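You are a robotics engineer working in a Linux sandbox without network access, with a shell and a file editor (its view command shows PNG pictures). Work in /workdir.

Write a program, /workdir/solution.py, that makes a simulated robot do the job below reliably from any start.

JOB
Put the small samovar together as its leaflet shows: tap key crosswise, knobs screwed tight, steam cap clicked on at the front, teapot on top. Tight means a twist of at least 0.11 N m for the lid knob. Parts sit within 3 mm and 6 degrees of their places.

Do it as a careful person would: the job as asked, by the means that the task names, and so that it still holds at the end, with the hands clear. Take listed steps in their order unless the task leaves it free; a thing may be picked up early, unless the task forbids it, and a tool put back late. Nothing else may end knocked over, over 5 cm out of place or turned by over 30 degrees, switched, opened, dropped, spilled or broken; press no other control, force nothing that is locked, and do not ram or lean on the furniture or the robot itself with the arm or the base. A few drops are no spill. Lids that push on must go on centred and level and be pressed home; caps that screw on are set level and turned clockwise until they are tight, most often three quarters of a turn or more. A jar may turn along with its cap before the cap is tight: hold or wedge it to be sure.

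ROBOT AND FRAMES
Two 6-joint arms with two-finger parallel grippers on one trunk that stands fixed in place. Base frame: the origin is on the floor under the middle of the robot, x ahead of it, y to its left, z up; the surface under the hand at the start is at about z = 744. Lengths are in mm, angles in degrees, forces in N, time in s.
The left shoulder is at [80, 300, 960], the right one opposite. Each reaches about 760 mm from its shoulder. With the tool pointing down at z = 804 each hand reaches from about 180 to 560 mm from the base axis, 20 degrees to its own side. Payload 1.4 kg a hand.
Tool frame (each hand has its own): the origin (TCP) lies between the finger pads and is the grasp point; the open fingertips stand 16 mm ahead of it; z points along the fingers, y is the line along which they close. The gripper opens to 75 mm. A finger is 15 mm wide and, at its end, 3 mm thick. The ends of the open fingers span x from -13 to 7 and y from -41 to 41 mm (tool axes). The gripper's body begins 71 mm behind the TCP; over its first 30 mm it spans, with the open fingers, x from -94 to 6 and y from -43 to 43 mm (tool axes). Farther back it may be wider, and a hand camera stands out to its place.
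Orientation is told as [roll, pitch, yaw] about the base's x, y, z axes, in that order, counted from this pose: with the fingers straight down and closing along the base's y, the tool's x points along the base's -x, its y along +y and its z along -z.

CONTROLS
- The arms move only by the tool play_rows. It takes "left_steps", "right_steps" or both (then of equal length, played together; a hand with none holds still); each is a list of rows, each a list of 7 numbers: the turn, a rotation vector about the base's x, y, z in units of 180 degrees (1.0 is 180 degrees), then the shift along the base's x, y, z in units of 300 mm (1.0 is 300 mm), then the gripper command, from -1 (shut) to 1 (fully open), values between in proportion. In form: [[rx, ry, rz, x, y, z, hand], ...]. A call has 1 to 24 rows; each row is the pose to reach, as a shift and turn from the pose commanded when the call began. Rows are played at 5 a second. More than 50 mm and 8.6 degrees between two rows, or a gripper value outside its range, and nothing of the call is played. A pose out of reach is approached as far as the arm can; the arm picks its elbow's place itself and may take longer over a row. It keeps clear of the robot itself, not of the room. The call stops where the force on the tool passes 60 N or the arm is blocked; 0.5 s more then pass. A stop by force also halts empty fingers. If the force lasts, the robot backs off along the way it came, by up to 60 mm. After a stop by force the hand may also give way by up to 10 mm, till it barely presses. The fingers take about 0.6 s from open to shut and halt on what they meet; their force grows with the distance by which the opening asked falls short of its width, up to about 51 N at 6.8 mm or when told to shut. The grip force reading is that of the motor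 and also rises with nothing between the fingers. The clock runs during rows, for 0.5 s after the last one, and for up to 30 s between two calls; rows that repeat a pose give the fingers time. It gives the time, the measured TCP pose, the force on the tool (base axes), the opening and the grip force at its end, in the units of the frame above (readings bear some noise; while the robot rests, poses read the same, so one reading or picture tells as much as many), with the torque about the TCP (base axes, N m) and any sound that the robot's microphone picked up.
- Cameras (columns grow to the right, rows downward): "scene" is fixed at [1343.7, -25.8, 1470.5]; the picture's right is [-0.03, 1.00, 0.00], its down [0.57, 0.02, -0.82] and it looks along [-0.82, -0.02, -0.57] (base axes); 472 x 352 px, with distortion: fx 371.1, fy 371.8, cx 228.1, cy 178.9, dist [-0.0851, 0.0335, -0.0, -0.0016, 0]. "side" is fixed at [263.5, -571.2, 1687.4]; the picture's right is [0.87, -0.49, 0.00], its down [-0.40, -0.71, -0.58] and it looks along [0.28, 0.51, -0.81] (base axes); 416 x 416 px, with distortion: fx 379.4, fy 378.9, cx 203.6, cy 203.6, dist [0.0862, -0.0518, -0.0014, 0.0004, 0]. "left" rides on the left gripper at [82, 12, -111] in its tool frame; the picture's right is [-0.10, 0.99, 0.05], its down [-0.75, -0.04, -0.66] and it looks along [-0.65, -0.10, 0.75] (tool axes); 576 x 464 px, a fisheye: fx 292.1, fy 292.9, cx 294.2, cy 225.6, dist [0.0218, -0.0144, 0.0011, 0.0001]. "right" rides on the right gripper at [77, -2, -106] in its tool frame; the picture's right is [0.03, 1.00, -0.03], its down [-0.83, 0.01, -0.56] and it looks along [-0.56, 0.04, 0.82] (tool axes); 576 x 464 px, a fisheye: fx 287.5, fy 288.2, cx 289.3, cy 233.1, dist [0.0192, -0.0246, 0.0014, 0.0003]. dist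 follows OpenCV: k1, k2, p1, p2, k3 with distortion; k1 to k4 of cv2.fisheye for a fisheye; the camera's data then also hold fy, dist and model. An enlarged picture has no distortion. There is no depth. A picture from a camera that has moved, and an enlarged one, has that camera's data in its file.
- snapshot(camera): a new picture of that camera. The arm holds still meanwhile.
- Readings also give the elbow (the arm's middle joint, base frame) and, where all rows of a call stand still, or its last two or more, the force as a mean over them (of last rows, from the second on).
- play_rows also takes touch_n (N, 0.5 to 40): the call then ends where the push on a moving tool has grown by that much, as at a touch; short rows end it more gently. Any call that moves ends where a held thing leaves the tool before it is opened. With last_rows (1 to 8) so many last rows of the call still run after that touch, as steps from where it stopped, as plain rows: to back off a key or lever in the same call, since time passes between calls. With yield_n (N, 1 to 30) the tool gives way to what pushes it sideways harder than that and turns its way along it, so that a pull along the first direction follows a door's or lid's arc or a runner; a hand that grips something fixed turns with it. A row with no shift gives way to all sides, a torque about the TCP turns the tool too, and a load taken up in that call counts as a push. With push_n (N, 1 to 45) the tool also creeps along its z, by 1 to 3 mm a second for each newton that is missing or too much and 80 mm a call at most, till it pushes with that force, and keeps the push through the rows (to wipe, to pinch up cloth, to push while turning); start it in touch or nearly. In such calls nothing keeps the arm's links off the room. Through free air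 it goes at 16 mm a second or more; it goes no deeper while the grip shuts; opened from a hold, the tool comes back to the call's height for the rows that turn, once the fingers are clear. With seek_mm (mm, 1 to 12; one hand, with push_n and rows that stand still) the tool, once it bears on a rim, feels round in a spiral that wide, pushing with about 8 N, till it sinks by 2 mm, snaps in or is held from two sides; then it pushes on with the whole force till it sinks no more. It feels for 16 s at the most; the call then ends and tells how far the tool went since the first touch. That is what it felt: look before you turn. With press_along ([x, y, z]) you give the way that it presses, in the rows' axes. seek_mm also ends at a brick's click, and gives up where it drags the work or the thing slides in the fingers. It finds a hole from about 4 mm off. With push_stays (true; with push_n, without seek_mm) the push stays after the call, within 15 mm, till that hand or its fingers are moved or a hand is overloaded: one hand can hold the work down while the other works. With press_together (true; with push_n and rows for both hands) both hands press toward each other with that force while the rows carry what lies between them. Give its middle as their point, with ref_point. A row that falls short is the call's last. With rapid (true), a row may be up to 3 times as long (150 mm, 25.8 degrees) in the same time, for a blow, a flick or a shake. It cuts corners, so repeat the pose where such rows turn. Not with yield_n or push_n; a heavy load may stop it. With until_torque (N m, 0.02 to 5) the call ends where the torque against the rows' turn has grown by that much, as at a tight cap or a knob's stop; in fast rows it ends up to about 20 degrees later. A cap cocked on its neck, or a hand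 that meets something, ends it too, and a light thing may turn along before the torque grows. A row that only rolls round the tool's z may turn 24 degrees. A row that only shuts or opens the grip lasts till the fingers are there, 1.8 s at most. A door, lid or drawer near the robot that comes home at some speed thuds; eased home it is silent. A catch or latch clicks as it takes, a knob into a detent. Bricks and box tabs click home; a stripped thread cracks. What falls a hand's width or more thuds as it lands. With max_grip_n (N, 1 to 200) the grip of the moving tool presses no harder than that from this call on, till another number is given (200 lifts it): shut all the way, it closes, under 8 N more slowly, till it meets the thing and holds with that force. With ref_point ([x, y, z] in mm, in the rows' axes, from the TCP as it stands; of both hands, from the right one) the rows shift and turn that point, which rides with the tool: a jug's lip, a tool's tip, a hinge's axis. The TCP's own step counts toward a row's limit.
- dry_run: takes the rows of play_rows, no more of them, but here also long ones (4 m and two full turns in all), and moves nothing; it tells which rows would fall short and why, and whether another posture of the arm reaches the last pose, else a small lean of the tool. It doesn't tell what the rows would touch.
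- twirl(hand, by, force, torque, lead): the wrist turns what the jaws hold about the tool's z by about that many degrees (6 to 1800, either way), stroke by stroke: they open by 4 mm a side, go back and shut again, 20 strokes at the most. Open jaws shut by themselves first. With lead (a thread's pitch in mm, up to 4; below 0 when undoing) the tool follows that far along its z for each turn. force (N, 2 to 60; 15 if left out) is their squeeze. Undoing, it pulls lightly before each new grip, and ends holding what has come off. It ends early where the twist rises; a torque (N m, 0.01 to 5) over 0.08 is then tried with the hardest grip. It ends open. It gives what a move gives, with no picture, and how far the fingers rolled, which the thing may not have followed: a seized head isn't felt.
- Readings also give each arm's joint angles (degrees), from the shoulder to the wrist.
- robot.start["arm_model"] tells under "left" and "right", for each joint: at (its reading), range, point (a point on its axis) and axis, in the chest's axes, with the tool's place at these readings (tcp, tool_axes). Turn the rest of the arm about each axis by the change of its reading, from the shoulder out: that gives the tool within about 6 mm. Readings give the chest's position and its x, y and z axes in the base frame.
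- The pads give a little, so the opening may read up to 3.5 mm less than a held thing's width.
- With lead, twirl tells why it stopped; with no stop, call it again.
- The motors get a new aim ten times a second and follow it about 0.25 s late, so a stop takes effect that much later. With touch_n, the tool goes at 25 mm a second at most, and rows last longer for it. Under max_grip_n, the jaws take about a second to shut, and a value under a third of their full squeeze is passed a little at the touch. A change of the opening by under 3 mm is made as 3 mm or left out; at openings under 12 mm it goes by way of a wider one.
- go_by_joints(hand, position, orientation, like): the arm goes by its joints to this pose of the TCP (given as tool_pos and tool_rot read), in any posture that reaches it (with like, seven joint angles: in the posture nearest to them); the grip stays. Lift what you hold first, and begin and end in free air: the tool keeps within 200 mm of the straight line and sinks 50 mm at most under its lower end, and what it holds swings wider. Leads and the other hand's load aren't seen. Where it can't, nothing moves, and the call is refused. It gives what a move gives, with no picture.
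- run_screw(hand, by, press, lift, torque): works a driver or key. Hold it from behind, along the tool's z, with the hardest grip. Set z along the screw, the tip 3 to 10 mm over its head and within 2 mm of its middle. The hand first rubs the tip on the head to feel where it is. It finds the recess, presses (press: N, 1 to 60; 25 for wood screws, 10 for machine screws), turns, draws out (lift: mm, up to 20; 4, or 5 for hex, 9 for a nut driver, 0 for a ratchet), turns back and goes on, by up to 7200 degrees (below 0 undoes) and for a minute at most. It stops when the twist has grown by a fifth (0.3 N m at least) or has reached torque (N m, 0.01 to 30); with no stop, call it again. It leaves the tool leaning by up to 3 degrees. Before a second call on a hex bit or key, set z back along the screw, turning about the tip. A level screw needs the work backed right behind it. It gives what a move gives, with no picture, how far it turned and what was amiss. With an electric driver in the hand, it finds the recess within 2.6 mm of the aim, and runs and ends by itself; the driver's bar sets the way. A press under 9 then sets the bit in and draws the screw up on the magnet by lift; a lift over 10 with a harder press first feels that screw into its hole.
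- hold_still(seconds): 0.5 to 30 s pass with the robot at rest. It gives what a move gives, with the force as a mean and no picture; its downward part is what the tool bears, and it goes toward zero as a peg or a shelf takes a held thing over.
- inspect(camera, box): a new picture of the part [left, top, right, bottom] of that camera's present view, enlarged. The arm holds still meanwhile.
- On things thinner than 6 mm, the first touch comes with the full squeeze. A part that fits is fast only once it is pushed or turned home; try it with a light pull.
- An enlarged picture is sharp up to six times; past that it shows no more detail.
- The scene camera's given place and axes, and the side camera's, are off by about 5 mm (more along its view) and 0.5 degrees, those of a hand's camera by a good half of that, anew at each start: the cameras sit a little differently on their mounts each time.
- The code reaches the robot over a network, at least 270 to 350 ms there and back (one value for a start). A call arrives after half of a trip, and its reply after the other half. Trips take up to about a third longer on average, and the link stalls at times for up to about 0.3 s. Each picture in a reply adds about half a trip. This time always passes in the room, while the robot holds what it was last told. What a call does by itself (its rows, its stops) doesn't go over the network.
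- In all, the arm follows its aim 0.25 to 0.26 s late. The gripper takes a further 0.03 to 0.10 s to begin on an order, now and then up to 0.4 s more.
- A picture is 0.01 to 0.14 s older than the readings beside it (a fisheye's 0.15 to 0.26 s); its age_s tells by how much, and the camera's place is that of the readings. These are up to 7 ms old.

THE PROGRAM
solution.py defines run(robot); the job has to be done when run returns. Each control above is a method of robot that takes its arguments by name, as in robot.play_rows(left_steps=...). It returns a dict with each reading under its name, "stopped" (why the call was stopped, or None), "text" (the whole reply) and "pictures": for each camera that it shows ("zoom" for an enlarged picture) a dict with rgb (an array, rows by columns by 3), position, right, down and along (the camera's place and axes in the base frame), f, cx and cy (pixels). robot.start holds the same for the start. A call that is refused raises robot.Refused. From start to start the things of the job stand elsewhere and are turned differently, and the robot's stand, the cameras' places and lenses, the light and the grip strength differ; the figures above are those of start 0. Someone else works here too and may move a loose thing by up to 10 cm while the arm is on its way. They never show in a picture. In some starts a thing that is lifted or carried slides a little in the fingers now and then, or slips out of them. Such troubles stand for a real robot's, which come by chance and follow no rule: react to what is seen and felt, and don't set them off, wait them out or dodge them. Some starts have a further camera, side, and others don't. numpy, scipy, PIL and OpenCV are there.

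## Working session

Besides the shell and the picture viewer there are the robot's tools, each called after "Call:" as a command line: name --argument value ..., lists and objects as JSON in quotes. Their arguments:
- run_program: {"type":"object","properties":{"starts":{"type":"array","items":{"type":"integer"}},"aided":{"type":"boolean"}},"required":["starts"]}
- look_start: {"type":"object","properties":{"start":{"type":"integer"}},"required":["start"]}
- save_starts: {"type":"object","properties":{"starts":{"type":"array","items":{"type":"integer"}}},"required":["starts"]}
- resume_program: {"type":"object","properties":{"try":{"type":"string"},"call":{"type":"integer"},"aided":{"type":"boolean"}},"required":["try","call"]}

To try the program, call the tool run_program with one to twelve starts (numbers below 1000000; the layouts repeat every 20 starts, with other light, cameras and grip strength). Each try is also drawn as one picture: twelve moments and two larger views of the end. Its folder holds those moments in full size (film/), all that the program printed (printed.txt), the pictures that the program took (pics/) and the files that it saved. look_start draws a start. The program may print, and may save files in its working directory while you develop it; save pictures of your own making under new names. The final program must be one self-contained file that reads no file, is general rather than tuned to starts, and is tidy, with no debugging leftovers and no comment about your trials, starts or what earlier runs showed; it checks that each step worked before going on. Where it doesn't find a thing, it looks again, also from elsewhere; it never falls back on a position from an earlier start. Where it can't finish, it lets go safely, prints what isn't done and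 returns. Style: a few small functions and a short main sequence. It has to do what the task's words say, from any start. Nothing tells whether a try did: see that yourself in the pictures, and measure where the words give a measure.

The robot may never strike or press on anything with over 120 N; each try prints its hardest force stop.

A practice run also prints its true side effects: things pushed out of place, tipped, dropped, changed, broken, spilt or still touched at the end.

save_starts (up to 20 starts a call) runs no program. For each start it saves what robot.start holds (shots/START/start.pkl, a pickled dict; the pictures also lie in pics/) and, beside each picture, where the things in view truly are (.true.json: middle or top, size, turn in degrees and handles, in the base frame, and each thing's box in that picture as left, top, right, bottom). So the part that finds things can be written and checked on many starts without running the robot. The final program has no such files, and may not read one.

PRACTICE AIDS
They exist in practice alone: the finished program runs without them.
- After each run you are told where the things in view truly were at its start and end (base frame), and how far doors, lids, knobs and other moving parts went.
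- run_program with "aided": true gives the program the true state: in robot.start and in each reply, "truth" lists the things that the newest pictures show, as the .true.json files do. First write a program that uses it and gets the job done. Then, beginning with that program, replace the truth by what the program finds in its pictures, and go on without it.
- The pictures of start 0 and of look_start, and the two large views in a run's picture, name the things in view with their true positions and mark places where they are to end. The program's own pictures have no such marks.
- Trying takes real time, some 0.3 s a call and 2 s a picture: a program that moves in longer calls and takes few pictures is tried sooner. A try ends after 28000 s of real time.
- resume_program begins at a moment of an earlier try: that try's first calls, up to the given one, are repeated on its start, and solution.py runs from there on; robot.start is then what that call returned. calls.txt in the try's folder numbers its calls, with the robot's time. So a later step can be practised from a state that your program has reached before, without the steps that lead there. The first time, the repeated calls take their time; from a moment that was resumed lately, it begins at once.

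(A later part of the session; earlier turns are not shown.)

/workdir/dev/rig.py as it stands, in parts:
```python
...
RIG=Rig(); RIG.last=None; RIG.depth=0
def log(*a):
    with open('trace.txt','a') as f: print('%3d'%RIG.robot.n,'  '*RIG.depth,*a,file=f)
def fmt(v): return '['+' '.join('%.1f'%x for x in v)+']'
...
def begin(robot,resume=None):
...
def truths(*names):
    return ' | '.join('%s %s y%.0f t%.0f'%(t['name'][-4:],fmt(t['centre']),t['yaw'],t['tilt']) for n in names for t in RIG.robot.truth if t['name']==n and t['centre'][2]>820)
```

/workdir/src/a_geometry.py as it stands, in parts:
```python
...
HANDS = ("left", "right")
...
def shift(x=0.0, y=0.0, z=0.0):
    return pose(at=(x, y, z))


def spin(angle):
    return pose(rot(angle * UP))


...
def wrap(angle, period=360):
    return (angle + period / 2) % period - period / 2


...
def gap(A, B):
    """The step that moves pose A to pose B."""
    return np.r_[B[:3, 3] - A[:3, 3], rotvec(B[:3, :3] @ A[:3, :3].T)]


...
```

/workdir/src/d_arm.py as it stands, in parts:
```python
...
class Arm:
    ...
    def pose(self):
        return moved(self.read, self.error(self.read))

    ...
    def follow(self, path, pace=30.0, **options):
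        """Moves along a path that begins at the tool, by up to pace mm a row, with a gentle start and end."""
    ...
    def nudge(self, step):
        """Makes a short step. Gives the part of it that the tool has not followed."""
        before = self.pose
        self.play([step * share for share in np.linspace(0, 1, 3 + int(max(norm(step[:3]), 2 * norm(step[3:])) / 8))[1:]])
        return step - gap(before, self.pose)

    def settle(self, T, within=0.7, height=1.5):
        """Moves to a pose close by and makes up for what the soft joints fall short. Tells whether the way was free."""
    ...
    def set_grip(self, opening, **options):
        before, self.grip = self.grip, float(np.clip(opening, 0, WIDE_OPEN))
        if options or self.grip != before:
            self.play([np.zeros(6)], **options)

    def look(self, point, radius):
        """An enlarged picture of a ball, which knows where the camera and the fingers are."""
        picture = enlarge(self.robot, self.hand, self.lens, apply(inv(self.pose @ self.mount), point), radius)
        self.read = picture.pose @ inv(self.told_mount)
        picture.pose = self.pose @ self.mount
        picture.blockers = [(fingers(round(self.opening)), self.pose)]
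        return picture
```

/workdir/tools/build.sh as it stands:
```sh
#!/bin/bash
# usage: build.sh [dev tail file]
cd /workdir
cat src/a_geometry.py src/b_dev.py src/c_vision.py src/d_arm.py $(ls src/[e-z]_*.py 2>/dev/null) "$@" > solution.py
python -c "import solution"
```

```bash
cd /workdir && grep -v -e 'play r 2 .0.0 0.0' -e 'g33' runs/014_start14/trace.txt | cut -c1-190 | sed 's/\[0.0 0.0 0.0 0.0 0.0 0.0\]//'
```

```text
151  held lid knob 1 0.50/532 hold [-0.3 0.1 13.7] axis [-42.1 -0.3 -90.7] to goal [0.6 -0.8 5.9 0.2 -0.4 0.0]
152  see r lid 0.34/322 off [-4.5 -19.3 -10.6] slack [4.3 2.8 0.7] err[-4.0 -7.3 -1.3] yaw1 tilt0/0
153  play r 1  {'max_grip_n': 12} g0 -> open 22.1 F [-2.2 -1.8 -0.6] Mz 0.03
155  play r 14 [-1.8 8.8 0.0 3.2 7.8 -90.4]  g0 -> open 22.1 F [-7.3 -8.9 -3.2] Mz 0.08
155  knob [437.0 -39.0 915.0] y-160 t0 |  lid [424.0 -90.0 897.0] y-105 t0 | ovar [391.0 -85.0 835.0] y-98 t0
160  settle r x2 left [0.2 0.4 -0.4 -0.0 -0.2 -0.2] F [-3.3 -0.2 -1.2] 
160  knob [436.0 -38.0 915.0] y-159 t0 |  lid [423.0 -89.0 897.0] y-104 t0 | ovar [391.0 -85.0 835.0] y-98 t0
161  play r 1  {'max_grip_n': 12} g0 -> open 22.0 F [-2.0 -0.6 0.3] Mz -0.01
163  play r 14 [-1.8 8.8 0.0 3.1 8.1 -90.5]  g0 -> open 22.0 F [-4.6 -4.6 -0.1] Mz 0.07
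163  knob [436.0 -40.0 915.0] y114 t0 |  lid [423.0 -91.0 897.0] y-105 t0 | ovar [391.0 -85.0 835.0] y-98 t0
172  settle r x6 left [0.3 0.2 0.9 0.0 -0.2 0.2] F [0.5 0.1 -0.9] 
172  knob [435.0 -39.0 915.0] y114 t0 |  lid [422.0 -90.0 897.0] y-105 t0 | ovar [391.0 -85.0 835.0] y-98 t0
173  play r 1  {'max_grip_n': 12} g0 -> open 22.3 F [-0.1 -0.6 0.4] Mz -0.02
175  play r 14 [-1.8 8.8 0.0 3.6 8.4 -90.3]  g0 -> open 22.3 F [1.1 0.0 0.2] Mz 0.09
175  knob [439.0 -41.0 916.0] y26 t1 |  lid [422.0 -91.0 897.0] y-109 t1 | ovar [390.0 -85.0 835.0] y-98 t0
181  settle r x3 left [0.0 -0.5 0.5 0.1 -0.1 -0.3] F [1.0 0.1 0.4] 
181  knob [438.0 -38.0 915.0] y27 t0 |  lid [422.0 -89.0 897.0] y-108 t0 | ovar [390.0 -85.0 835.0] y-98 t0
182  play r 1  {'max_grip_n': 12} g0 -> open 22.1 F [2.4 0.8 1.9] Mz -0.06
184  play r 14 [-1.8 8.8 0.0 3.6 8.0 -90.4]  g0 -> open 22.1 F [-0.4 -1.3 0.6] Mz 0.09
184  knob [436.0 -40.0 914.0] y-59 t0 |  lid [423.0 -91.0 897.0] y-105 t0 | ovar [390.0 -85.0 835.0] y-98 t0
189  settle r x2 left [0.0 -0.0 -0.9 0.0 -0.1 -0.1] F [-2.4 -1.3 -1.3] 
189  knob [435.0 -39.0 914.0] y-59 t0 |  lid [422.0 -90.0 897.0] y-105 t0 | ovar [390.0 -85.0 835.0] y-98 t0
190  play r 1  {'max_grip_n': 12} g0 -> open 22.2 F [1.8 1.6 1.4] Mz 0.02
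192  play r 14 [-1.8 8.8 0.0 3.4 8.2 -90.5]  g0 -> open 22.3 F [-0.2 -1.5 -1.0] Mz 0.07
192  knob [437.0 -40.0 914.0] y-146 t0 |  lid [423.0 -91.0 897.0] y-106 t0 | ovar [390.0 -85.0 835.0] y-98 t0
196  settle r x1 left [-0.5 -0.0 -0.1 -0.1 0.1 0.1] F [-3.2 -1.1 -0.8] 
196  knob [436.0 -39.0 914.0] y-146 t0 |  lid [422.0 -90.0 897.0] y-105 t0 | ovar [390.0 -85.0 835.0] y-98 t0
197  play r 1  {'max_grip_n': 12} g0 -> open 22.1 F [-1.3 -0.9 0.3] Mz -0.05
199  play r 14 [-1.8 8.8 0.0 3.2 7.8 -90.5]  g0 -> open 22.1 F [-2.0 -0.7 -0.4] Mz 0.07
199  knob [437.0 -40.0 914.0] y128 t0 |  lid [422.0 -91.0 897.0] y-107 t0 | ovar [390.0 -85.0 835.0] y-98 t0
203  settle r x1 left [0.1 0.1 -1.3 -0.1 -0.1 0.2] F [-1.7 -1.4 0.2] 
203  knob [436.0 -39.0 914.0] y128 t0 |  lid [422.0 -90.0 897.0] y-106 t0 | ovar [390.0 -85.0 835.0] y-98 t0
204  play r 1  {'max_grip_n': 25} g0 -> open 21.9 F [1.3 -0.3 1.8] Mz 0.04
206  play r 14 [-1.8 8.8 0.0 3.0 8.1 -90.7]  g0 -> open 21.9 F [6.7 6.8 3.6] Mz 0.06
206  knob [436.0 -39.0 914.0] y43 t0 |  lid [422.0 -91.0 897.0] y-105 t0 | ovar [390.0 -85.0 835.0] y-98 t0
211  settle r x2 left [0.5 0.4 0.3 0.2 -0.3 0.1] F [-0.1 0.6 -0.4] 
211  knob [435.0 -39.0 914.0] y43 t0 |  lid [422.0 -90.0 897.0] y-105 t0 | ovar [390.0 -85.0 835.0] y-98 t0
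212  play r 1  {'max_grip_n': 25} g0 -> open 21.9 F [-0.9 -0.7 0.2] Mz -0.04
214  play r 14 [-1.8 8.8 0.0 3.4 7.6 -90.4]  g0 -> open 21.9 F [-4.9 -4.3 0.4] Mz 0.06
214  knob [437.0 -40.0 913.0] y-44 t0 |  lid [422.0 -90.0 897.0] y-106 t0 | ovar [390.0 -85.0 835.0] y-98 t0
223  settle r x6 left [-1.5 -0.1 -1.8 -0.2 0.2 -0.1] F [2.1 0.2 -0.6] 
223  knob [436.0 -38.0 913.0] y-43 t0 |  lid [421.0 -89.0 897.0] y-106 t0 | ovar [390.0 -85.0 835.0] y-98 t0
224  play r 1  {'max_grip_n': 25} g0 -> open 21.9 F [0.3 0.8 -0.2] Mz -0.01
226  play r 14 [-1.8 8.8 0.0 3.6 8.3 -90.2]  g0 -> open 21.9 F [-5.1 -5.2 -0.2] Mz 0.08
226  knob [438.0 -40.0 913.0] y-132 t0 |  lid [421.0 -90.0 897.0] y-109 t0 | ovar [390.0 -85.0 835.0] y-98 t0
231  settle r x2 left [0.4 -0.2 0.1 0.1 0.2 0.0] F [-1.8 -1.6 -0.6] 
231  knob [438.0 -38.0 913.0] y-131 t0 |  lid [421.0 -88.0 897.0] y-108 t0 | ovar [390.0 -85.0 835.0] y-98 t0
```

```bash
cd /workdir && tail -2 runs/014_start14/calls.txt; cat > dev/r2.py <<'E'
def run(robot):
    b,x=begin(robot,'/workdir/runs/013_start14/cp_147.pkl'); a=b.arms[HANDS.index(x['hand'])]; k=a.held; a.grip=33
    T0=a.pose; c=(T0@a.hold)[:3,3]; a.look(c,90)
    about=lambda t:shift(*c)@spin(t)@shift(*-c)@T0
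    tr=lambda:log(truths('lid knob','small samovar lid','small samovar'))
    forces=[10]*20; s=0; tight=0
    while forces:
        f=forces.pop(0); RIG.quiet=1
        a.set_grip(0,max_grip_n=f); RIG.quiet=0
        a.follow(np.array([shift(*(a.pose[:3,3]-T0[:3,3]))@about(-t) for t in range(0,91,3)])); log(f,a.reply['right_grip_force']); tr()
        if a.reply['right_moment'][2]>.15 and not tight: tight=1; forces=[10,15,20,30,40,60]
        RIG.quiet=1; a.set_grip(33); 
        a.follow(np.array([about(-t) for t in range(90,-1,-3)])); a.settle(T0,1.2)
E
tools/build.sh dev/rig.py dev/r2.py
```

```text
230 363.7 s play_rows
231 365.0 s play_rows
```

Call:
resume_program --try "014_start14" --call 231 --aided true

```text
start 14: the program ran to its end; ended at 628 s after 109 calls; force stops 0; side effects: none; picture: runs/015_start14/film.png
truly, at the start (base frame, mm): small samovar middle [388.0, -85.0, 835.0], turned -98.0 degrees; tap key middle [297.0, 127.0, 774.0], turned 140.0 degrees; small samovar lid middle [453.0, 208.0, 761.0], turned -144.0 degrees; samovar crown middle [494.0, -296.0, 764.0], turned 6.0 degrees; spotted teapot middle [377.0, -339.0, 775.0], turned 174.0 degrees; spotted teapot lid middle [490.0, -439.0, 760.0], turned -6.0 degrees; lid knob middle [287.0, 247.0, 762.0], turned -36.0 degrees; lid knob middle [295.0, 173.0, 762.0], turned -72.0 degrees; steam cap middle [279.0, -309.0, 754.0], turned 153.0 degrees; samovar lid board middle [376.0, 189.0, 751.0], turned -85.0 degrees; teapot board middle [373.0, -370.0, 742.0], turned -85.0 degrees
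truly, at the end (base frame, mm): small samovar middle [398.0, -78.0, 835.0], turned -99.0 degrees; tap key middle [329.0, -66.0, 830.0], turned 81.0 degrees; small samovar lid middle [430.0, -84.0, 897.0], turned -131.0 degrees; samovar crown middle [494.0, -296.0, 764.0], turned 6.0 degrees; spotted teapot middle [377.0, -339.0, 775.0], turned 174.0 degrees; spotted teapot lid middle [490.0, -439.0, 760.0], turned -6.0 degrees; lid knob middle [287.0, 247.0, 762.0], turned -36.0 degrees; lid knob middle [465.0, -44.0, 912.0], turned -96.0 degrees; steam cap middle [279.0, -309.0, 754.0], turned 153.0 degrees; samovar lid board middle [376.0, 189.0, 751.0], turned -85.0 degrees; teapot board middle [373.0, -370.0, 742.0], turned -85.0 degrees; samovar leaflet middle [761.0, -319.0, 868.0], turned -86.0 degrees
```

```bash
cd /workdir && cut -c1-230 runs/015_start14/trace.txt | sed 's/play r 14 [^g]*g0 ->//' | paste - - - | tr -s ' ' 
```

```text
153 open 22.3 F [-2.3 -2.8 0.5] Mz 0.05	153 10 7.5	153 knob [439.0 -40.0 914.0] y144 t1 | lid [421.0 -90.0 897.0] y-109 t1 | ovar [390.0 -85.0 835.0] y-98 t0
156 settle r x1 left [-0.5 0.5 0.6 -0.1 -0.2 0.0] F [-7.9 -4.1 -3.2] 	158 open 22.5 F [-4.2 -4.0 -0.8] Mz 0.06	158 10 5.7
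158 knob [439.0 -40.0 914.0] y61 t1 | lid [421.0 -90.0 897.0] y-110 t1 | ovar [390.0 -85.0 835.0] y-98 t0	163 settle r x3 left [-0.8 -0.5 -1.0 -0.1 -0.0 0.2] F [1.4 0.6 1.1] 	165 open 22.1 F [-6.8 -7.3 -4.7] Mz 0.10
165 10 11.8	165 knob [438.0 -40.0 914.0] y-23 t1 | lid [422.0 -90.0 898.0] y-108 t1 | ovar [390.0 -85.0 835.0] y-98 t0	168 settle r x1 left [-0.3 0.9 -1.2 -0.1 0.4 0.1] F [-4.9 -3.0 -2.8] 
170 open 22.1 F [-1.0 -3.6 -2.0] Mz 0.12	170 10 11.1	170 knob [448.0 -44.0 915.0] y-86 t2 | lid [421.0 -89.0 898.0] y-121 t2 | ovar [390.0 -85.0 835.0] y-98 t0
175 settle r x3 left [0.2 0.6 1.2 0.0 -0.3 0.2] F [-7.6 -3.9 -1.0] 	177 open 0.1 F [5.2 5.4 2.0] Mz 0.03	177 10 0.1
177 knob [458.0 -35.0 912.0] y-87 t0 | lid [430.0 -80.0 897.0] y-122 t0 | ovar [397.0 -74.0 835.0] y-99 t0	180 settle r x1 left [0.6 0.2 1.3 -0.0 0.1 0.1] F [-4.4 -2.3 -1.7] 	182 open 0.0 F [-3.0 -2.0 -2.3] Mz 0.06
182 10 8.6	182 knob [459.0 -35.0 912.0] y-88 t0 | lid [430.0 -79.0 897.0] y-123 t0 | ovar [397.0 -75.0 835.0] y-99 t0	186 settle r x2 left [-0.7 0.1 0.4 0.3 0.2 -0.1] F [-1.0 -0.4 0.6] 
188 open 0.0 F [-6.3 -8.2 -2.4] Mz 0.11	188 10 10.9	188 knob [465.0 -41.0 912.0] y-95 t0 | lid [431.0 -81.0 897.0] y-131 t0 | ovar [398.0 -75.0 835.0] y-99 t0
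192 settle r x2 left [-1.1 0.0 0.3 0.3 0.2 -0.1] F [0.5 0.4 0.6] 	194 open 0.0 F [-8.0 -7.1 -3.0] Mz -0.02	194 10 0.1
194 knob [465.0 -42.0 912.0] y-95 t0 | lid [430.0 -82.0 897.0] y-131 t0 | ovar [398.0 -76.0 835.0] y-99 t0	196 settle r x0 left [-0.1 0.0 0.5 0.3 0.7 0.1] F [-5.0 -2.7 -1.3] 	198 open 0.0 F [-2.6 -3.1 -1.3] Mz 0.10
198 10 10.8	198 knob [465.0 -42.0 912.0] y-96 t0 | lid [431.0 -82.0 897.0] y-131 t0 | ovar [398.0 -76.0 835.0] y-99 t0	200 settle r x0 left [0.6 0.5 -0.9 -0.2 0.5 0.4] F [5.7 5.0 2.5] 
202 open 0.0 F [-3.7 -3.2 -1.5] Mz 0.06	202 10 10.9	202 knob [465.0 -42.0 912.0] y-96 t0 | lid [431.0 -82.0 897.0] y-131 t0 | ovar [398.0 -76.0 835.0] y-99 t0
205 settle r x1 left [-0.2 0.5 0.0 0.1 0.0 0.0] F [1.1 1.0 0.4] 	207 open 0.0 F [-2.5 -2.4 -1.2] Mz 0.11	207 10 0.1
207 knob [465.0 -42.0 912.0] y-96 t0 | lid [431.0 -82.0 897.0] y-131 t0 | ovar [398.0 -76.0 835.0] y-99 t0	210 settle r x1 left [0.9 0.7 0.8 -0.3 0.4 0.2] F [-1.7 -1.0 -0.2] 	212 open 0.0 F [3.6 1.8 2.2] Mz 0.08
212 10 0.1	212 knob [465.0 -43.0 912.0] y-96 t0 | lid [431.0 -83.0 897.0] y-131 t0 | ovar [398.0 -77.0 835.0] y-99 t0	216 settle r x2 left [-0.7 0.1 0.7 -0.1 -0.3 -0.1] F [-2.4 -0.6 -1.2] 
218 open 0.0 F [-3.8 -4.0 -1.6] Mz 0.03	218 10 0.3	218 knob [465.0 -43.0 912.0] y-96 t0 | lid [431.0 -83.0 897.0] y-131 t0 | ovar [398.0 -77.0 835.0] y-99 t0
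221 settle r x1 left [0.8 0.4 1.2 0.3 -0.2 -0.3] F [-8.1 -5.6 -3.4] 	223 open 0.0 F [-2.1 -3.4 -1.2] Mz 0.04	223 10 11.2
223 knob [465.0 -43.0 912.0] y-96 t0 | lid [431.0 -83.0 897.0] y-131 t0 | ovar [398.0 -77.0 835.0] y-99 t0	226 settle r x1 left [0.3 0.5 0.9 0.3 0.1 0.1] F [-2.4 -1.7 -0.4] 	228 open 0.0 F [-7.7 -9.4 -2.6] Mz 0.08
228 10 0.0	228 knob [465.0 -44.0 912.0] y-96 t0 | lid [430.0 -84.0 897.0] y-131 t0 | ovar [398.0 -78.0 835.0] y-99 t0	231 settle r x1 left [0.3 0.2 -0.3 -0.1 0.1 0.4] F [-2.0 -1.0 0.8] 
233 open 0.0 F [-1.2 -1.0 -0.9] Mz 0.06	233 10 11.3	233 knob [465.0 -44.0 912.0] y-96 t0 | lid [430.0 -84.0 897.0] y-131 t0 | ovar [398.0 -78.0 835.0] y-99 t0
236 settle r x1 left [0.4 0.0 0.6 0.1 0.0 0.0] F [-2.7 -1.3 -1.0] 	238 open 0.1 F [-3.1 -2.8 -1.8] Mz 0.04	238 10 0.1
238 knob [465.0 -44.0 912.0] y-96 t0 | lid [430.0 -84.0 897.0] y-131 t0 | ovar [398.0 -78.0 835.0] y-99 t0	240 settle r x0 left [0.4 -0.9 -1.1 -0.2 0.8 0.5] F [-0.8 0.4 -0.2] 	242 open 0.4 F [-5.6 -6.0 -2.8] Mz 0.07
242 10 0.0	242 knob [465.0 -44.0 912.0] y-96 t0 | lid [430.0 -84.0 897.0] y-131 t0 | ovar [398.0 -78.0 835.0] y-99 t0	246 settle r x2 left [-0.8 -0.5 -0.8 -0.3 -0.3 -0.4] F [5.1 2.3 2.0] 
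248 open 0.0 F [5.5 4.9 2.0] Mz 0.11	248 10 43.1	248 knob [465.0 -44.0 912.0] y-96 t0 | lid [430.0 -84.0 897.0] y-131 t0 | ovar [398.0 -78.0 835.0] y-99 t0
251 settle r x1 left [0.4 1.0 0.9 0.2 -0.3 -0.3] F [-0.8 0.4 -0.1] 	253 open 0.1 F [-3.0 -3.5 -2.1] Mz 0.06	253 10 0.1
253 knob [465.0 -44.0 912.0] y-96 t0 | lid [430.0 -84.0 897.0] y-131 t0 | ovar [398.0 -78.0 835.0] y-99 t0	256 settle r x1 left [0.4 0.5 0.5 -0.0 -0.1 -0.0] F [-2.9 -2.3 -1.2] 	
```

```bash
cd /workdir && cat > dev/r2.py <<'E'
def run(robot):
    b,x=begin(robot,'/workdir/runs/013_start14/cp_147.pkl'); a=b.arms[HANDS.index(x['hand'])]; k=a.held; a.grip=33
    T0=a.pose; c=(T0@a.hold)[:3,3]; a.look(c,90); RIG.quiet=1
    about=lambda t,T:shift(*c)@spin(t)@shift(*-c)@T
    a.set_grip(0,max_grip_n=200); a.nudge(np.r_[0,0,-6,0,0,0.])
    for s in range(34):
        a.nudge(gap(a.pose,about(-8 if s<5 else -2,a.pose))); R=a.reply
        T={t['name']:t for t in RIG.robot.truth if t['centre'][2]>820}
        log('%.1f'%gap(T0,a.pose)[5],'Mz',R['right_moment'][2],fmt(R['right_force']),R['right_opening'],[int(T[n]['yaw']) for n in('lid knob','small samovar lid','small samovar')],T['lid knob']['tilt'])
E
tools/build.sh dev/rig.py dev/r2.py
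```

```text
(no output)
```

Call:
resume_program --try "015_start14" --call 252 --aided true

```text
start 14: the program ran to its end; ended at 459 s after 40 calls; force stops 0; side effects: sv knob1 is still touched; picture: runs/016_start14/film.png
truly, at the start (base frame, mm): small samovar middle [388.0, -85.0, 835.0], turned -98.0 degrees; tap key middle [297.0, 127.0, 774.0], turned 140.0 degrees; small samovar lid middle [453.0, 208.0, 761.0], turned -144.0 degrees; samovar crown middle [494.0, -296.0, 764.0], turned 6.0 degrees; spotted teapot middle [377.0, -339.0, 775.0], turned 174.0 degrees; spotted teapot lid middle [490.0, -439.0, 760.0], turned -6.0 degrees; lid knob middle [287.0, 247.0, 762.0], turned -36.0 degrees; lid knob middle [295.0, 173.0, 762.0], turned -72.0 degrees; steam cap middle [279.0, -309.0, 754.0], turned 153.0 degrees; samovar lid board middle [376.0, 189.0, 751.0], turned -85.0 degrees; teapot board middle [373.0, -370.0, 742.0], turned -85.0 degrees
truly, at the end (base frame, mm): small samovar middle [378.0, -80.0, 835.0], turned -101.0 degrees; tap key middle [310.0, -67.0, 830.0], turned 79.0 degrees; small samovar lid middle [409.0, -87.0, 901.0], turned -143.0 degrees; samovar crown middle [494.0, -296.0, 764.0], turned 6.0 degrees; spotted teapot middle [377.0, -339.0, 775.0], turned 174.0 degrees; spotted teapot lid middle [490.0, -439.0, 760.0], turned -6.0 degrees; lid knob middle [287.0, 247.0, 762.0], turned -36.0 degrees; lid knob middle [451.0, -54.0, 916.0], turned -117.0 degrees; steam cap middle [279.0, -309.0, 754.0], turned 153.0 degrees; samovar lid board middle [376.0, 189.0, 751.0], turned -85.0 degrees; teapot board middle [373.0, -370.0, 742.0], turned -85.0 degrees; samovar leaflet middle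 [761.0, -319.0, 868.0], turned -86.0 degrees
```

```bash
cd /workdir && cut -c5-230 runs/016_start14/trace.txt
```

```text
 -7.8 Mz 0.06 [1.6 0.8 3.6] 21.5 [-27, -103, -98] 0
 -15.6 Mz 0.07 [0.2 0.7 2.9] 21.5 [-35, -104, -98] 0
 -23.8 Mz 0.12 [5.9 2.9 4.8] 21.5 [-43, -104, -98] 0
 -31.4 Mz 0.08 [-2.6 -3.1 0.7] 21.5 [-51, -104, -98] 0
 -39.4 Mz 0.05 [0.1 -1.4 3.9] 21.5 [-59, -109, -98] 1
 -41.3 Mz 0.09 [-0.6 -2.7 1.3] 21.5 [-61, -110, -98] 1
 -43.4 Mz 0.06 [0.4 -0.1 2.0] 21.5 [-63, -111, -98] 2
 -45.5 Mz 0.09 [-4.0 -4.2 -0.2] 21.5 [-65, -112, -98] 2
 -47.4 Mz 0.16 [-6.1 -6.6 -0.7] 21.5 [-67, -113, -98] 2
 -49.3 Mz 0.13 [1.6 1.0 2.0] 21.5 [-69, -115, -98] 2
 -51.4 Mz 0.17 [4.0 1.8 0.6] 21.5 [-71, -115, -98] 2
 -53.6 Mz 0.11 [-1.8 -3.2 0.1] 21.5 [-73, -116, -98] 2
 -55.5 Mz 0.13 [-0.7 -2.2 0.2] 21.5 [-75, -117, -98] 2
 -57.3 Mz 0.15 [-0.2 -2.1 0.5] 21.5 [-77, -118, -98] 2
 -59.4 Mz 0.1 [-0.8 -3.1 -0.3] 21.5 [-79, -119, -98] 2
 -61.5 Mz 0.2 [-5.0 -7.4 -0.6] 21.5 [-81, -120, -98] 2
 -63.3 Mz 0.15 [-1.2 -2.5 1.2] 21.5 [-83, -121, -98] 2
 -65.6 Mz 0.14 [-0.6 -2.7 -0.8] 21.5 [-86, -122, -98] 2
 -67.5 Mz 0.23 [-0.2 -3.7 0.0] 21.5 [-88, -122, -98] 2
 -69.4 Mz 0.16 [-0.9 -3.8 -0.2] 21.5 [-89, -123, -98] 2
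 -71.3 Mz 0.15 [-0.2 -3.0 0.2] 21.5 [-91, -124, -98] 3
 -73.3 Mz 0.15 [3.6 0.9 0.1] 21.5 [-93, -125, -98] 3
 -75.2 Mz 0.16 [0.9 -3.0 0.2] 21.5 [-95, -126, -98] 3
 -77.2 Mz 0.15 [-0.4 -2.4 1.0] 21.5 [-97, -126, -98] 3
 -79.1 Mz 0.17 [1.2 -2.4 0.9] 21.5 [-99, -127, -98] 3
 -81.1 Mz 0.17 [3.1 -0.1 0.8] 21.5 [-101, -128, -98] 3
 -83.3 Mz 0.2 [1.2 -2.6 -0.9] 21.5 [-103, -130, -98] 3
 -85.0 Mz 0.27 [-5.6 -9.4 0.2] 21.5 [-105, -131, -99] 3
 -87.2 Mz 0.18 [5.7 1.7 0.4] 21.5 [-107, -134, -99] 3
 -88.7 Mz 0.23 [-3.7 -7.4 -0.3] 21.5 [-109, -135, -99] 3
 -90.8 Mz 0.13 [-1.7 -4.5 -0.8] 21.5 [-111, -137, -100] 3
 -92.9 Mz 0.2 [8.1 4.0 2.2] 21.5 [-113, -139, -100] 3
 -94.8 Mz 0.21 [-6.5 -8.6 0.6] 21.5 [-115, -141, -101] 3
 -96.7 Mz 0.22 [-5.6 -10.4 -0.2] 21.5 [-117, -143, -101] 3
```

```bash
cd /workdir && cat > dev/r2.py <<'E'
def run(robot):
    b,x=begin(robot,'/workdir/runs/013_start14/cp_147.pkl'); a=b.arms[HANDS.index(x['hand'])]; k=a.held; a.grip=33
    T0=a.pose; c=(T0@a.hold)[:3,3]; a.look(c,90); RIG.quiet=1
    about=lambda t,T:shift(*c)@spin(t)@shift(*-c)@T
    a.set_grip(0,max_grip_n=200)
    for s in range(34):
        for _ in range(8):
            if a.reply['right_force'][2]>(12 if s<16 else 20): break
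            a.nudge(np.r_[0,0,-3,0,0,0.])
        a.nudge(gap(a.pose,about(-8 if s<3 else -4,a.pose))); R=a.reply
        T={t['name']:t for t in RIG.robot.truth if t['centre'][2]>820}; y=[int(T[n]['yaw']) for n in('lid knob','small samovar lid','small samovar')]
        log('%.0f'%gap(T0,a.pose)[5],'Mz',R['right_moment'][2],fmt(R['right_force']),'rel',wrap(y[0]-y[1]),y[1:],T['lid knob']['tilt'],T['small samovar']['tilt'])
        if s==19:
            a.nudge(np.r_[0,0,R['right_force'][2],0,0,0]); a.set_grip(33); a.follow(np.array([about(t,a.pose) for t in range(0,91,3)])); a.settle(T0); a.set_grip(0)
E
tools/build.sh dev/rig.py dev/r2.py
```

```text
(no output)
```

Call:
resume_program --try "015_start14" --call 252 --aided true

```text
start 14: the program ran to its end; ended at 629 s after 166 calls; force stops 1, the hardest at 69 N; side effects: sv key is still touched; picture: runs/017_start14/film.png
truly, at the start (base frame, mm): small samovar middle [388.0, -85.0, 835.0], turned -98.0 degrees; tap key middle [297.0, 127.0, 774.0], turned 140.0 degrees; small samovar lid middle [453.0, 208.0, 761.0], turned -144.0 degrees; samovar crown middle [494.0, -296.0, 764.0], turned 6.0 degrees; spotted teapot middle [377.0, -339.0, 775.0], turned 174.0 degrees; spotted teapot lid middle [490.0, -439.0, 760.0], turned -6.0 degrees; lid knob middle [287.0, 247.0, 762.0], turned -36.0 degrees; lid knob middle [295.0, 173.0, 762.0], turned -72.0 degrees; steam cap middle [279.0, -309.0, 754.0], turned 153.0 degrees; samovar lid board middle [376.0, 189.0, 751.0], turned -85.0 degrees; teapot board middle [373.0, -370.0, 742.0], turned -85.0 degrees
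truly, at the end (base frame, mm): small samovar middle [537.0, -65.0, 835.0], turned -169.0 degrees; tap key middle [524.0, 3.0, 831.0], turned -14.0 degrees; small samovar lid middle [543.0, -97.0, 897.0], turned -150.0 degrees; samovar crown middle [494.0, -296.0, 764.0], turned 6.0 degrees; spotted teapot middle [377.0, -339.0, 775.0], turned 174.0 degrees; spotted teapot lid middle [490.0, -439.0, 760.0], turned -6.0 degrees; lid knob middle [287.0, 247.0, 762.0], turned -36.0 degrees; lid knob middle [589.0, -71.0, 912.0], turned -116.0 degrees; steam cap middle [279.0, -309.0, 754.0], turned 153.0 degrees; samovar lid board middle [376.0, 189.0, 751.0], turned -85.0 degrees; teapot board middle [373.0, -370.0, 742.0], turned -85.0 degrees; samovar leaflet middle [761.0, -319.0, 868.0], turned -86.0 degrees
```

```bash
cd /workdir && cut -c1-230 runs/017_start14/trace.txt
```

```text
161  -7 Mz 0.02 [-1.3 -2.4 7.4] rel 77.0 [-104, -99] 0 0
170  -15 Mz 0.07 [-2.8 -2.1 11.7] rel 74.0 [-110, -104] 0 0
172  -23 Mz 0.05 [-1.7 -0.2 12.3] rel 67.0 [-111, -105] 0 0
173  -26 Mz 0.04 [-3.6 -0.6 10.2] rel 63.0 [-111, -105] 0 0
175  -30 Mz 0.05 [-4.3 -2.3 10.7] rel 62.0 [-113, -106] 0 0
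177  -34 Mz 0.02 [-2.5 1.1 11.8] rel 58.0 [-114, -107] 0 0
179  -38 Mz 0.06 [-3.8 -0.3 10.8] rel 57.0 [-116, -109] 0 0
181  -42 Mz 0.05 [-3.1 -0.3 11.9] rel 54.0 [-118, -111] 0 0
183  -46 Mz 0.09 [0.1 2.7 12.6] rel 53.0 [-120, -113] 0 0
184  -50 Mz 0.09 [-1.9 0.9 10.1] rel 51.0 [-122, -114] 0 0
186  -54 Mz 0.07 [-2.2 0.8 11.7] rel 49.0 [-124, -116] 0 0
188  -58 Mz 0.1 [-6.9 -2.8 11.5] rel 47.0 [-126, -118] 0 0
190  -62 Mz 0.07 [-4.7 0.1 11.7] rel 46.0 [-129, -120] 0 0
192  -66 Mz 0.08 [-3.4 1.3 13.1] rel 45.0 [-131, -122] 0 0
193  -70 Mz 0.17 [-4.8 -0.6 11.9] rel 42.0 [-133, -124] 0 0
195  -74 Mz 0.13 [-2.0 1.6 14.0] rel 43.0 [-137, -127] 0 0
203  -78 Mz 0.04 [-4.4 0.1 18.6] rel 40.0 [-139, -130] 0 0
207  -82 Mz 0.06 [-4.7 0.4 20.1] rel 39.0 [-143, -132] 0 0
208  -86 Mz 0.16 [-3.1 2.5 21.0] rel 37.0 [-144, -133] 0 0
209  -90 Mz 0.1 [-3.4 2.4 18.8] rel 35.0 [-145, -134] 0 0
214  settle r x2 left [37.9 9.2 49.8 3.2 -6.4 0.0] F [4.5 3.8 3.1] False
224  -4 Mz 0.03 [1.8 0.3 -0.1] rel 34.0 [-128, -132] 0 0
233  -9 Mz -0.06 [-4.8 -1.4 3.3] rel 35.0 [-120, -132] 0 0
242  -13 Mz 0.05 [-3.8 -3.5 10.3] rel 35.0 [-124, -135] 0 0
251  -17 Mz 0.0 [-5.5 -4.0 16.5] rel 35.0 [-127, -139] 0 0
256  -20 Mz -0.08 [-4.6 -3.0 19.9] rel 34.0 [-129, -141] 0 0
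258  -25 Mz -0.11 [-3.3 -2.5 18.6] rel 35.0 [-132, -145] 0 0
264  -28 Mz -0.19 [-2.8 -1.3 18.4] rel 34.0 [-134, -150] 0 0
270  -30 Mz 0.0 [-1.9 0.9 20.0] rel 35.0 [-138, -152] 0 0
272  play r 3 [1.7 -1.9 0.0 0.0 0.0 -4.0]  g0 -> open 0.0 F [2.1 2.9 -0.5] Mz 0.03 stops so far: 1, the hardest at 69 N stopped in row 3 (right hand): the force on the tool passed its limit at 69 N (the readings are from after the
272  -32 Mz 0.03 [2.1 2.9 -0.5] rel 35.0 [-162, -158] 0 0
273  play r 2 [0.0 0.0 -3.0 0.0 0.0 0.0]  g0 -> open 0.0 F [1.0 1.7 -0.1] Mz 0.02 stops so far: 1, the hardest at 69 N
274  play r 2 [0.0 0.0 -3.0 0.0 0.0 0.0]  g0 -> open 0.0 F [0.1 1.4 0.6] Mz 0.01 stops so far: 1, the hardest at 69 N
275  play r 2 [0.0 0.0 -3.0 0.0 0.0 0.0]  g0 -> open 0.0 F [0.9 0.2 1.4] Mz 0.05 stops so far: 1, the hardest at 69 N
276  play r 2 [0.0 0.0 -3.0 0.0 0.0 0.0]  g0 -> open 0.0 F [-0.2 0.4 1.2] Mz 0.01 stops so far: 1, the hardest at 69 N
277  play r 2 [0.0 0.0 -3.0 0.0 0.0 0.0]  g0 -> open 0.0 F [-4.7 -3.5 2.1] Mz 0.00 stops so far: 1, the hardest at 69 N
278  play r 2 [0.0 0.0 -3.0 0.0 0.0 0.0]  g0 -> open 0.0 F [-1.7 0.1 1.1] Mz -0.01 stops so far: 1, the hardest at 69 N
279  play r 2 [0.0 0.0 -3.0 0.0 0.0 0.0]  g0 -> open 0.0 F [-0.4 0.4 2.4] Mz -0.03 stops so far: 1, the hardest at 69 N
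280  play r 2 [0.0 0.0 -3.0 0.0 0.0 0.0]  g0 -> open 0.0 F [-1.6 -0.2 0.8] Mz -0.03 stops so far: 1, the hardest at 69 N
281  play r 3 [1.9 -2.1 0.0 0.0 -0.0 -4.0]  g0 -> open 0.0 F [-3.9 -3.2 1.6] Mz 0.06 stops so far: 1, the hardest at 69 N
281  -36 Mz 0.06 [-3.9 -3.2 1.6] rel 34.0 [-162, -159] 0 0
282  play r 2 [0.0 0.0 -3.0 0.0 0.0 0.0]  g0 -> open 0.0 F [-1.3 -1.3 1.9] Mz 0.04 stops so far: 1, the hardest at 69 N
283  play r 2 [0.0 0.0 -3.0 0.0 0.0 0.0]  g0 -> open 0.0 F [-3.0 -0.3 2.5] Mz 0.07 stops so far: 1, the hardest at 69 N
284  play r 2 [0.0 0.0 -3.0 0.0 0.0 0.0]  g0 -> open 0.0 F [-0.7 0.6 1.3] Mz 0.04 stops so far: 1, the hardest at 69 N
285  play r 2 [0.0 0.0 -3.0 0.0 0.0 0.0]  g0 -> open 0.0 F [-1.1 0.7 1.3] Mz 0.03 stops so far: 1, the hardest at 69 N
286  play r 2 [0.0 0.0 -3.0 0.0 0.0 0.0]  g0 -> open 0.0 F [2.6 1.5 1.0] Mz 0.09 stops so far: 1, the hardest at 69 N
287  play r 2 [0.0 0.0 -3.0 0.0 0.0 0.0]  g0 -> open 0.0 F [1.9 2.5 1.5] Mz 0.05 stops so far: 1, the hardest at 69 N
288  play r 2 [0.0 0.0 -3.0 0.0 0.0 0.0]  g0 -> open 0.0 F [-1.8 -1.5 1.9] Mz 0.06 stops so far: 1, the hardest at 69 N
289  play r 2 [0.0 0.0 -3.0 0.0 0.0 0.0]  g0 -> open 0.0 F [-0.9 0.7 3.4] Mz 0.05 stops so far: 1, the hardest at 69 N
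290  play r 3 [2.2 -2.3 0.0 -0.0 -0.0 -4.0]  g0 -> open 0.0 F [-4.5 -1.3 3.2] Mz 0.08 stops so far: 1, the hardest at 69 N
290  -39 Mz 0.08 [-4.5 -1.3 3.2] rel 34.0 [-163, -160] 0 0
291  play r 2 [0.0 0.0 -3.0 0.0 0.0 0.0]  g0 -> open 0.0 F [-2.2 -0.2 2.7] Mz 0.11 stops so far: 1, the hardest at 69 N
292  play r 2 [0.0 0.0 -3.0 0.0 0.0 0.0]  g0 -> open 0.0 F [-1.1 1.4 2.3] Mz 0.06 stops so far: 1, the hardest at 69 N
293  play r 2 [0.0 0.0 -3.0 0.0 0.0 0.0]  g0 -> open 0.0 F [-3.9 -0.6 5.8] Mz 0.05 stops so far: 1, the hardest at 69 N
294  play r 2 [0.0 0.0 -3.0 0.0 0.0 0.0]  g0 -> open 0.0 F [-3.7 -1.9 4.6] Mz 0.09 stops so far: 1, the hardest at 69 N
295  play r 2 [0.0 0.0 -3.0 0.0 0.0 0.0]  g0 -> open 0.0 F [-4.2 -1.5 3.2] Mz 0.05 stops so far: 1, the hardest at 69 N
296  play r 2 [0.0 0.0 -3.0 0.0 0.0 0.0]  g0 -> open 0.0 F [-3.4 -0.3 3.9] Mz 0.03 stops so far: 1, the hardest at 69 N
297  play r 2 [0.0 0.0 -3.0 0.0 0.0 0.0]  g0 -> open 0.0 F [-1.5 -0.5 3.5] Mz 0.08 stops so far: 1, the hardest at 69 N
298  play r 2 [0.0 0.0 -3.0 0.0 0.0 0.0]  g0 -> open 0.0 F [-3.6 -0.7 4.8] Mz 0.06 stops so far: 1, the hardest at 69 N
299  play r 2 [2.4 -2.9 0.0 0.0 -0.0 -4.0]  g0 -> open 0.0 F [-2.3 -0.2 4.5] Mz 0.05 stops so far: 1, the hardest at 69 N
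299  -43 Mz 0.05 [-2.3 -0.2 4.5] rel 35.0 [-148, -166] 0 0
300  play r 2 [0.0 0.0 -3.0 0.0 0.0 0.0]  g0 -> open 0.0 F [-4.1 -2.1 6.2] Mz 0.13 stops so far: 1, the hardest at 69 N
301  play r 2 [0.0 0.0 -3.0 0.0 0.0 0.0]  g0 -> open 0.0 F [-1.6 0.6 3.5] Mz 0.09 stops so far: 1, the hardest at 69 N
302  play r 2 [0.0 0.0 -3.0 0.0 0.0 0.0]  g0 -> open 0.0 F [-1.9 -0.3 6.3] Mz 0.07 stops so far: 1, the hardest at 69 N
303  play r 2 [0.0 0.0 -3.0 0.0 0.0 0.0]  g0 -> open 0.0 F [-4.1 -1.1 7.7] Mz 0.00 stops so far: 1, the hardest at 69 N
304  play r 2 [0.0 0.0 -3.0 0.0 0.0 0.0]  g0 -> open 0.0 F [-5.8 -2.4 10.0] Mz 0.00 stops so far: 1, the hardest at 69 N
305  play r 2 [0.0 0.0 -3.0 0.0 0.0 0.0]  g0 -> open 0.0 F [-9.4 -2.9 12.2] Mz 0.00 stops so far: 1, the hardest at 69 N
306  play r 2 [0.0 0.0 -3.0 0.0 0.0 0.0]  g0 -> open 0.0 F [-10.9 -5.3 13.6] Mz -0.04 stops so far: 1, the hardest at 69 N
307  play r 2 [0.0 0.0 -3.0 0.0 0.0 0.0]  g0 -> open 0.0 F [-9.3 -3.8 15.0] Mz -0.05 stops so far: 1, the hardest at 69 N
308  play r 3 [2.4 -3.1 0.0 -0.0 -0.0 -4.0]  g0 -> open 0.0 F [-14.1 -5.2 17.0] Mz 0.08 stops so far: 1, the hardest at 69 N
308  -47 Mz 0.08 [-14.1 -5.2 17.0] rel 34.0 [-149, -168] 0 0
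309  play r 2 [0.0 0.0 -3.0 0.0 0.0 0.0]  g0 -> open 0.0 F [-10.1 -3.3 15.0] Mz -0.01 stops so far: 1, the hardest at 69 N
310  play r 2 [0.0 0.0 -3.0 0.0 0.0 0.0]  g0 -> open 0.0 F [-13.2 -5.1 19.1] Mz -0.01 stops so far: 1, the hardest at 69 N
311  play r 2 [0.0 0.0 -3.0 0.0 0.0 0.0]  g0 -> open 0.0 F [-12.6 -5.3 18.2] Mz -0.02 stops so far: 1, the hardest at 69 N
312  play r 2 [0.0 0.0 -3.0 0.0 0.0 0.0]  g0 -> open 0.0 F [-13.4 -5.2 20.2] Mz -0.04 stops so far: 1, the hardest at 69 N
313  play r 3 [2.4 -3.3 0.0 0.0 -0.0 -4.0]  g0 -> open 0.0 F [-12.1 -2.1 21.3] Mz 0.05 stops so far: 1, the hardest at 69 N
313  -50 Mz 0.05 [-12.1 -2.1 21.3] rel 34.0 [-150, -169] 0 0
```

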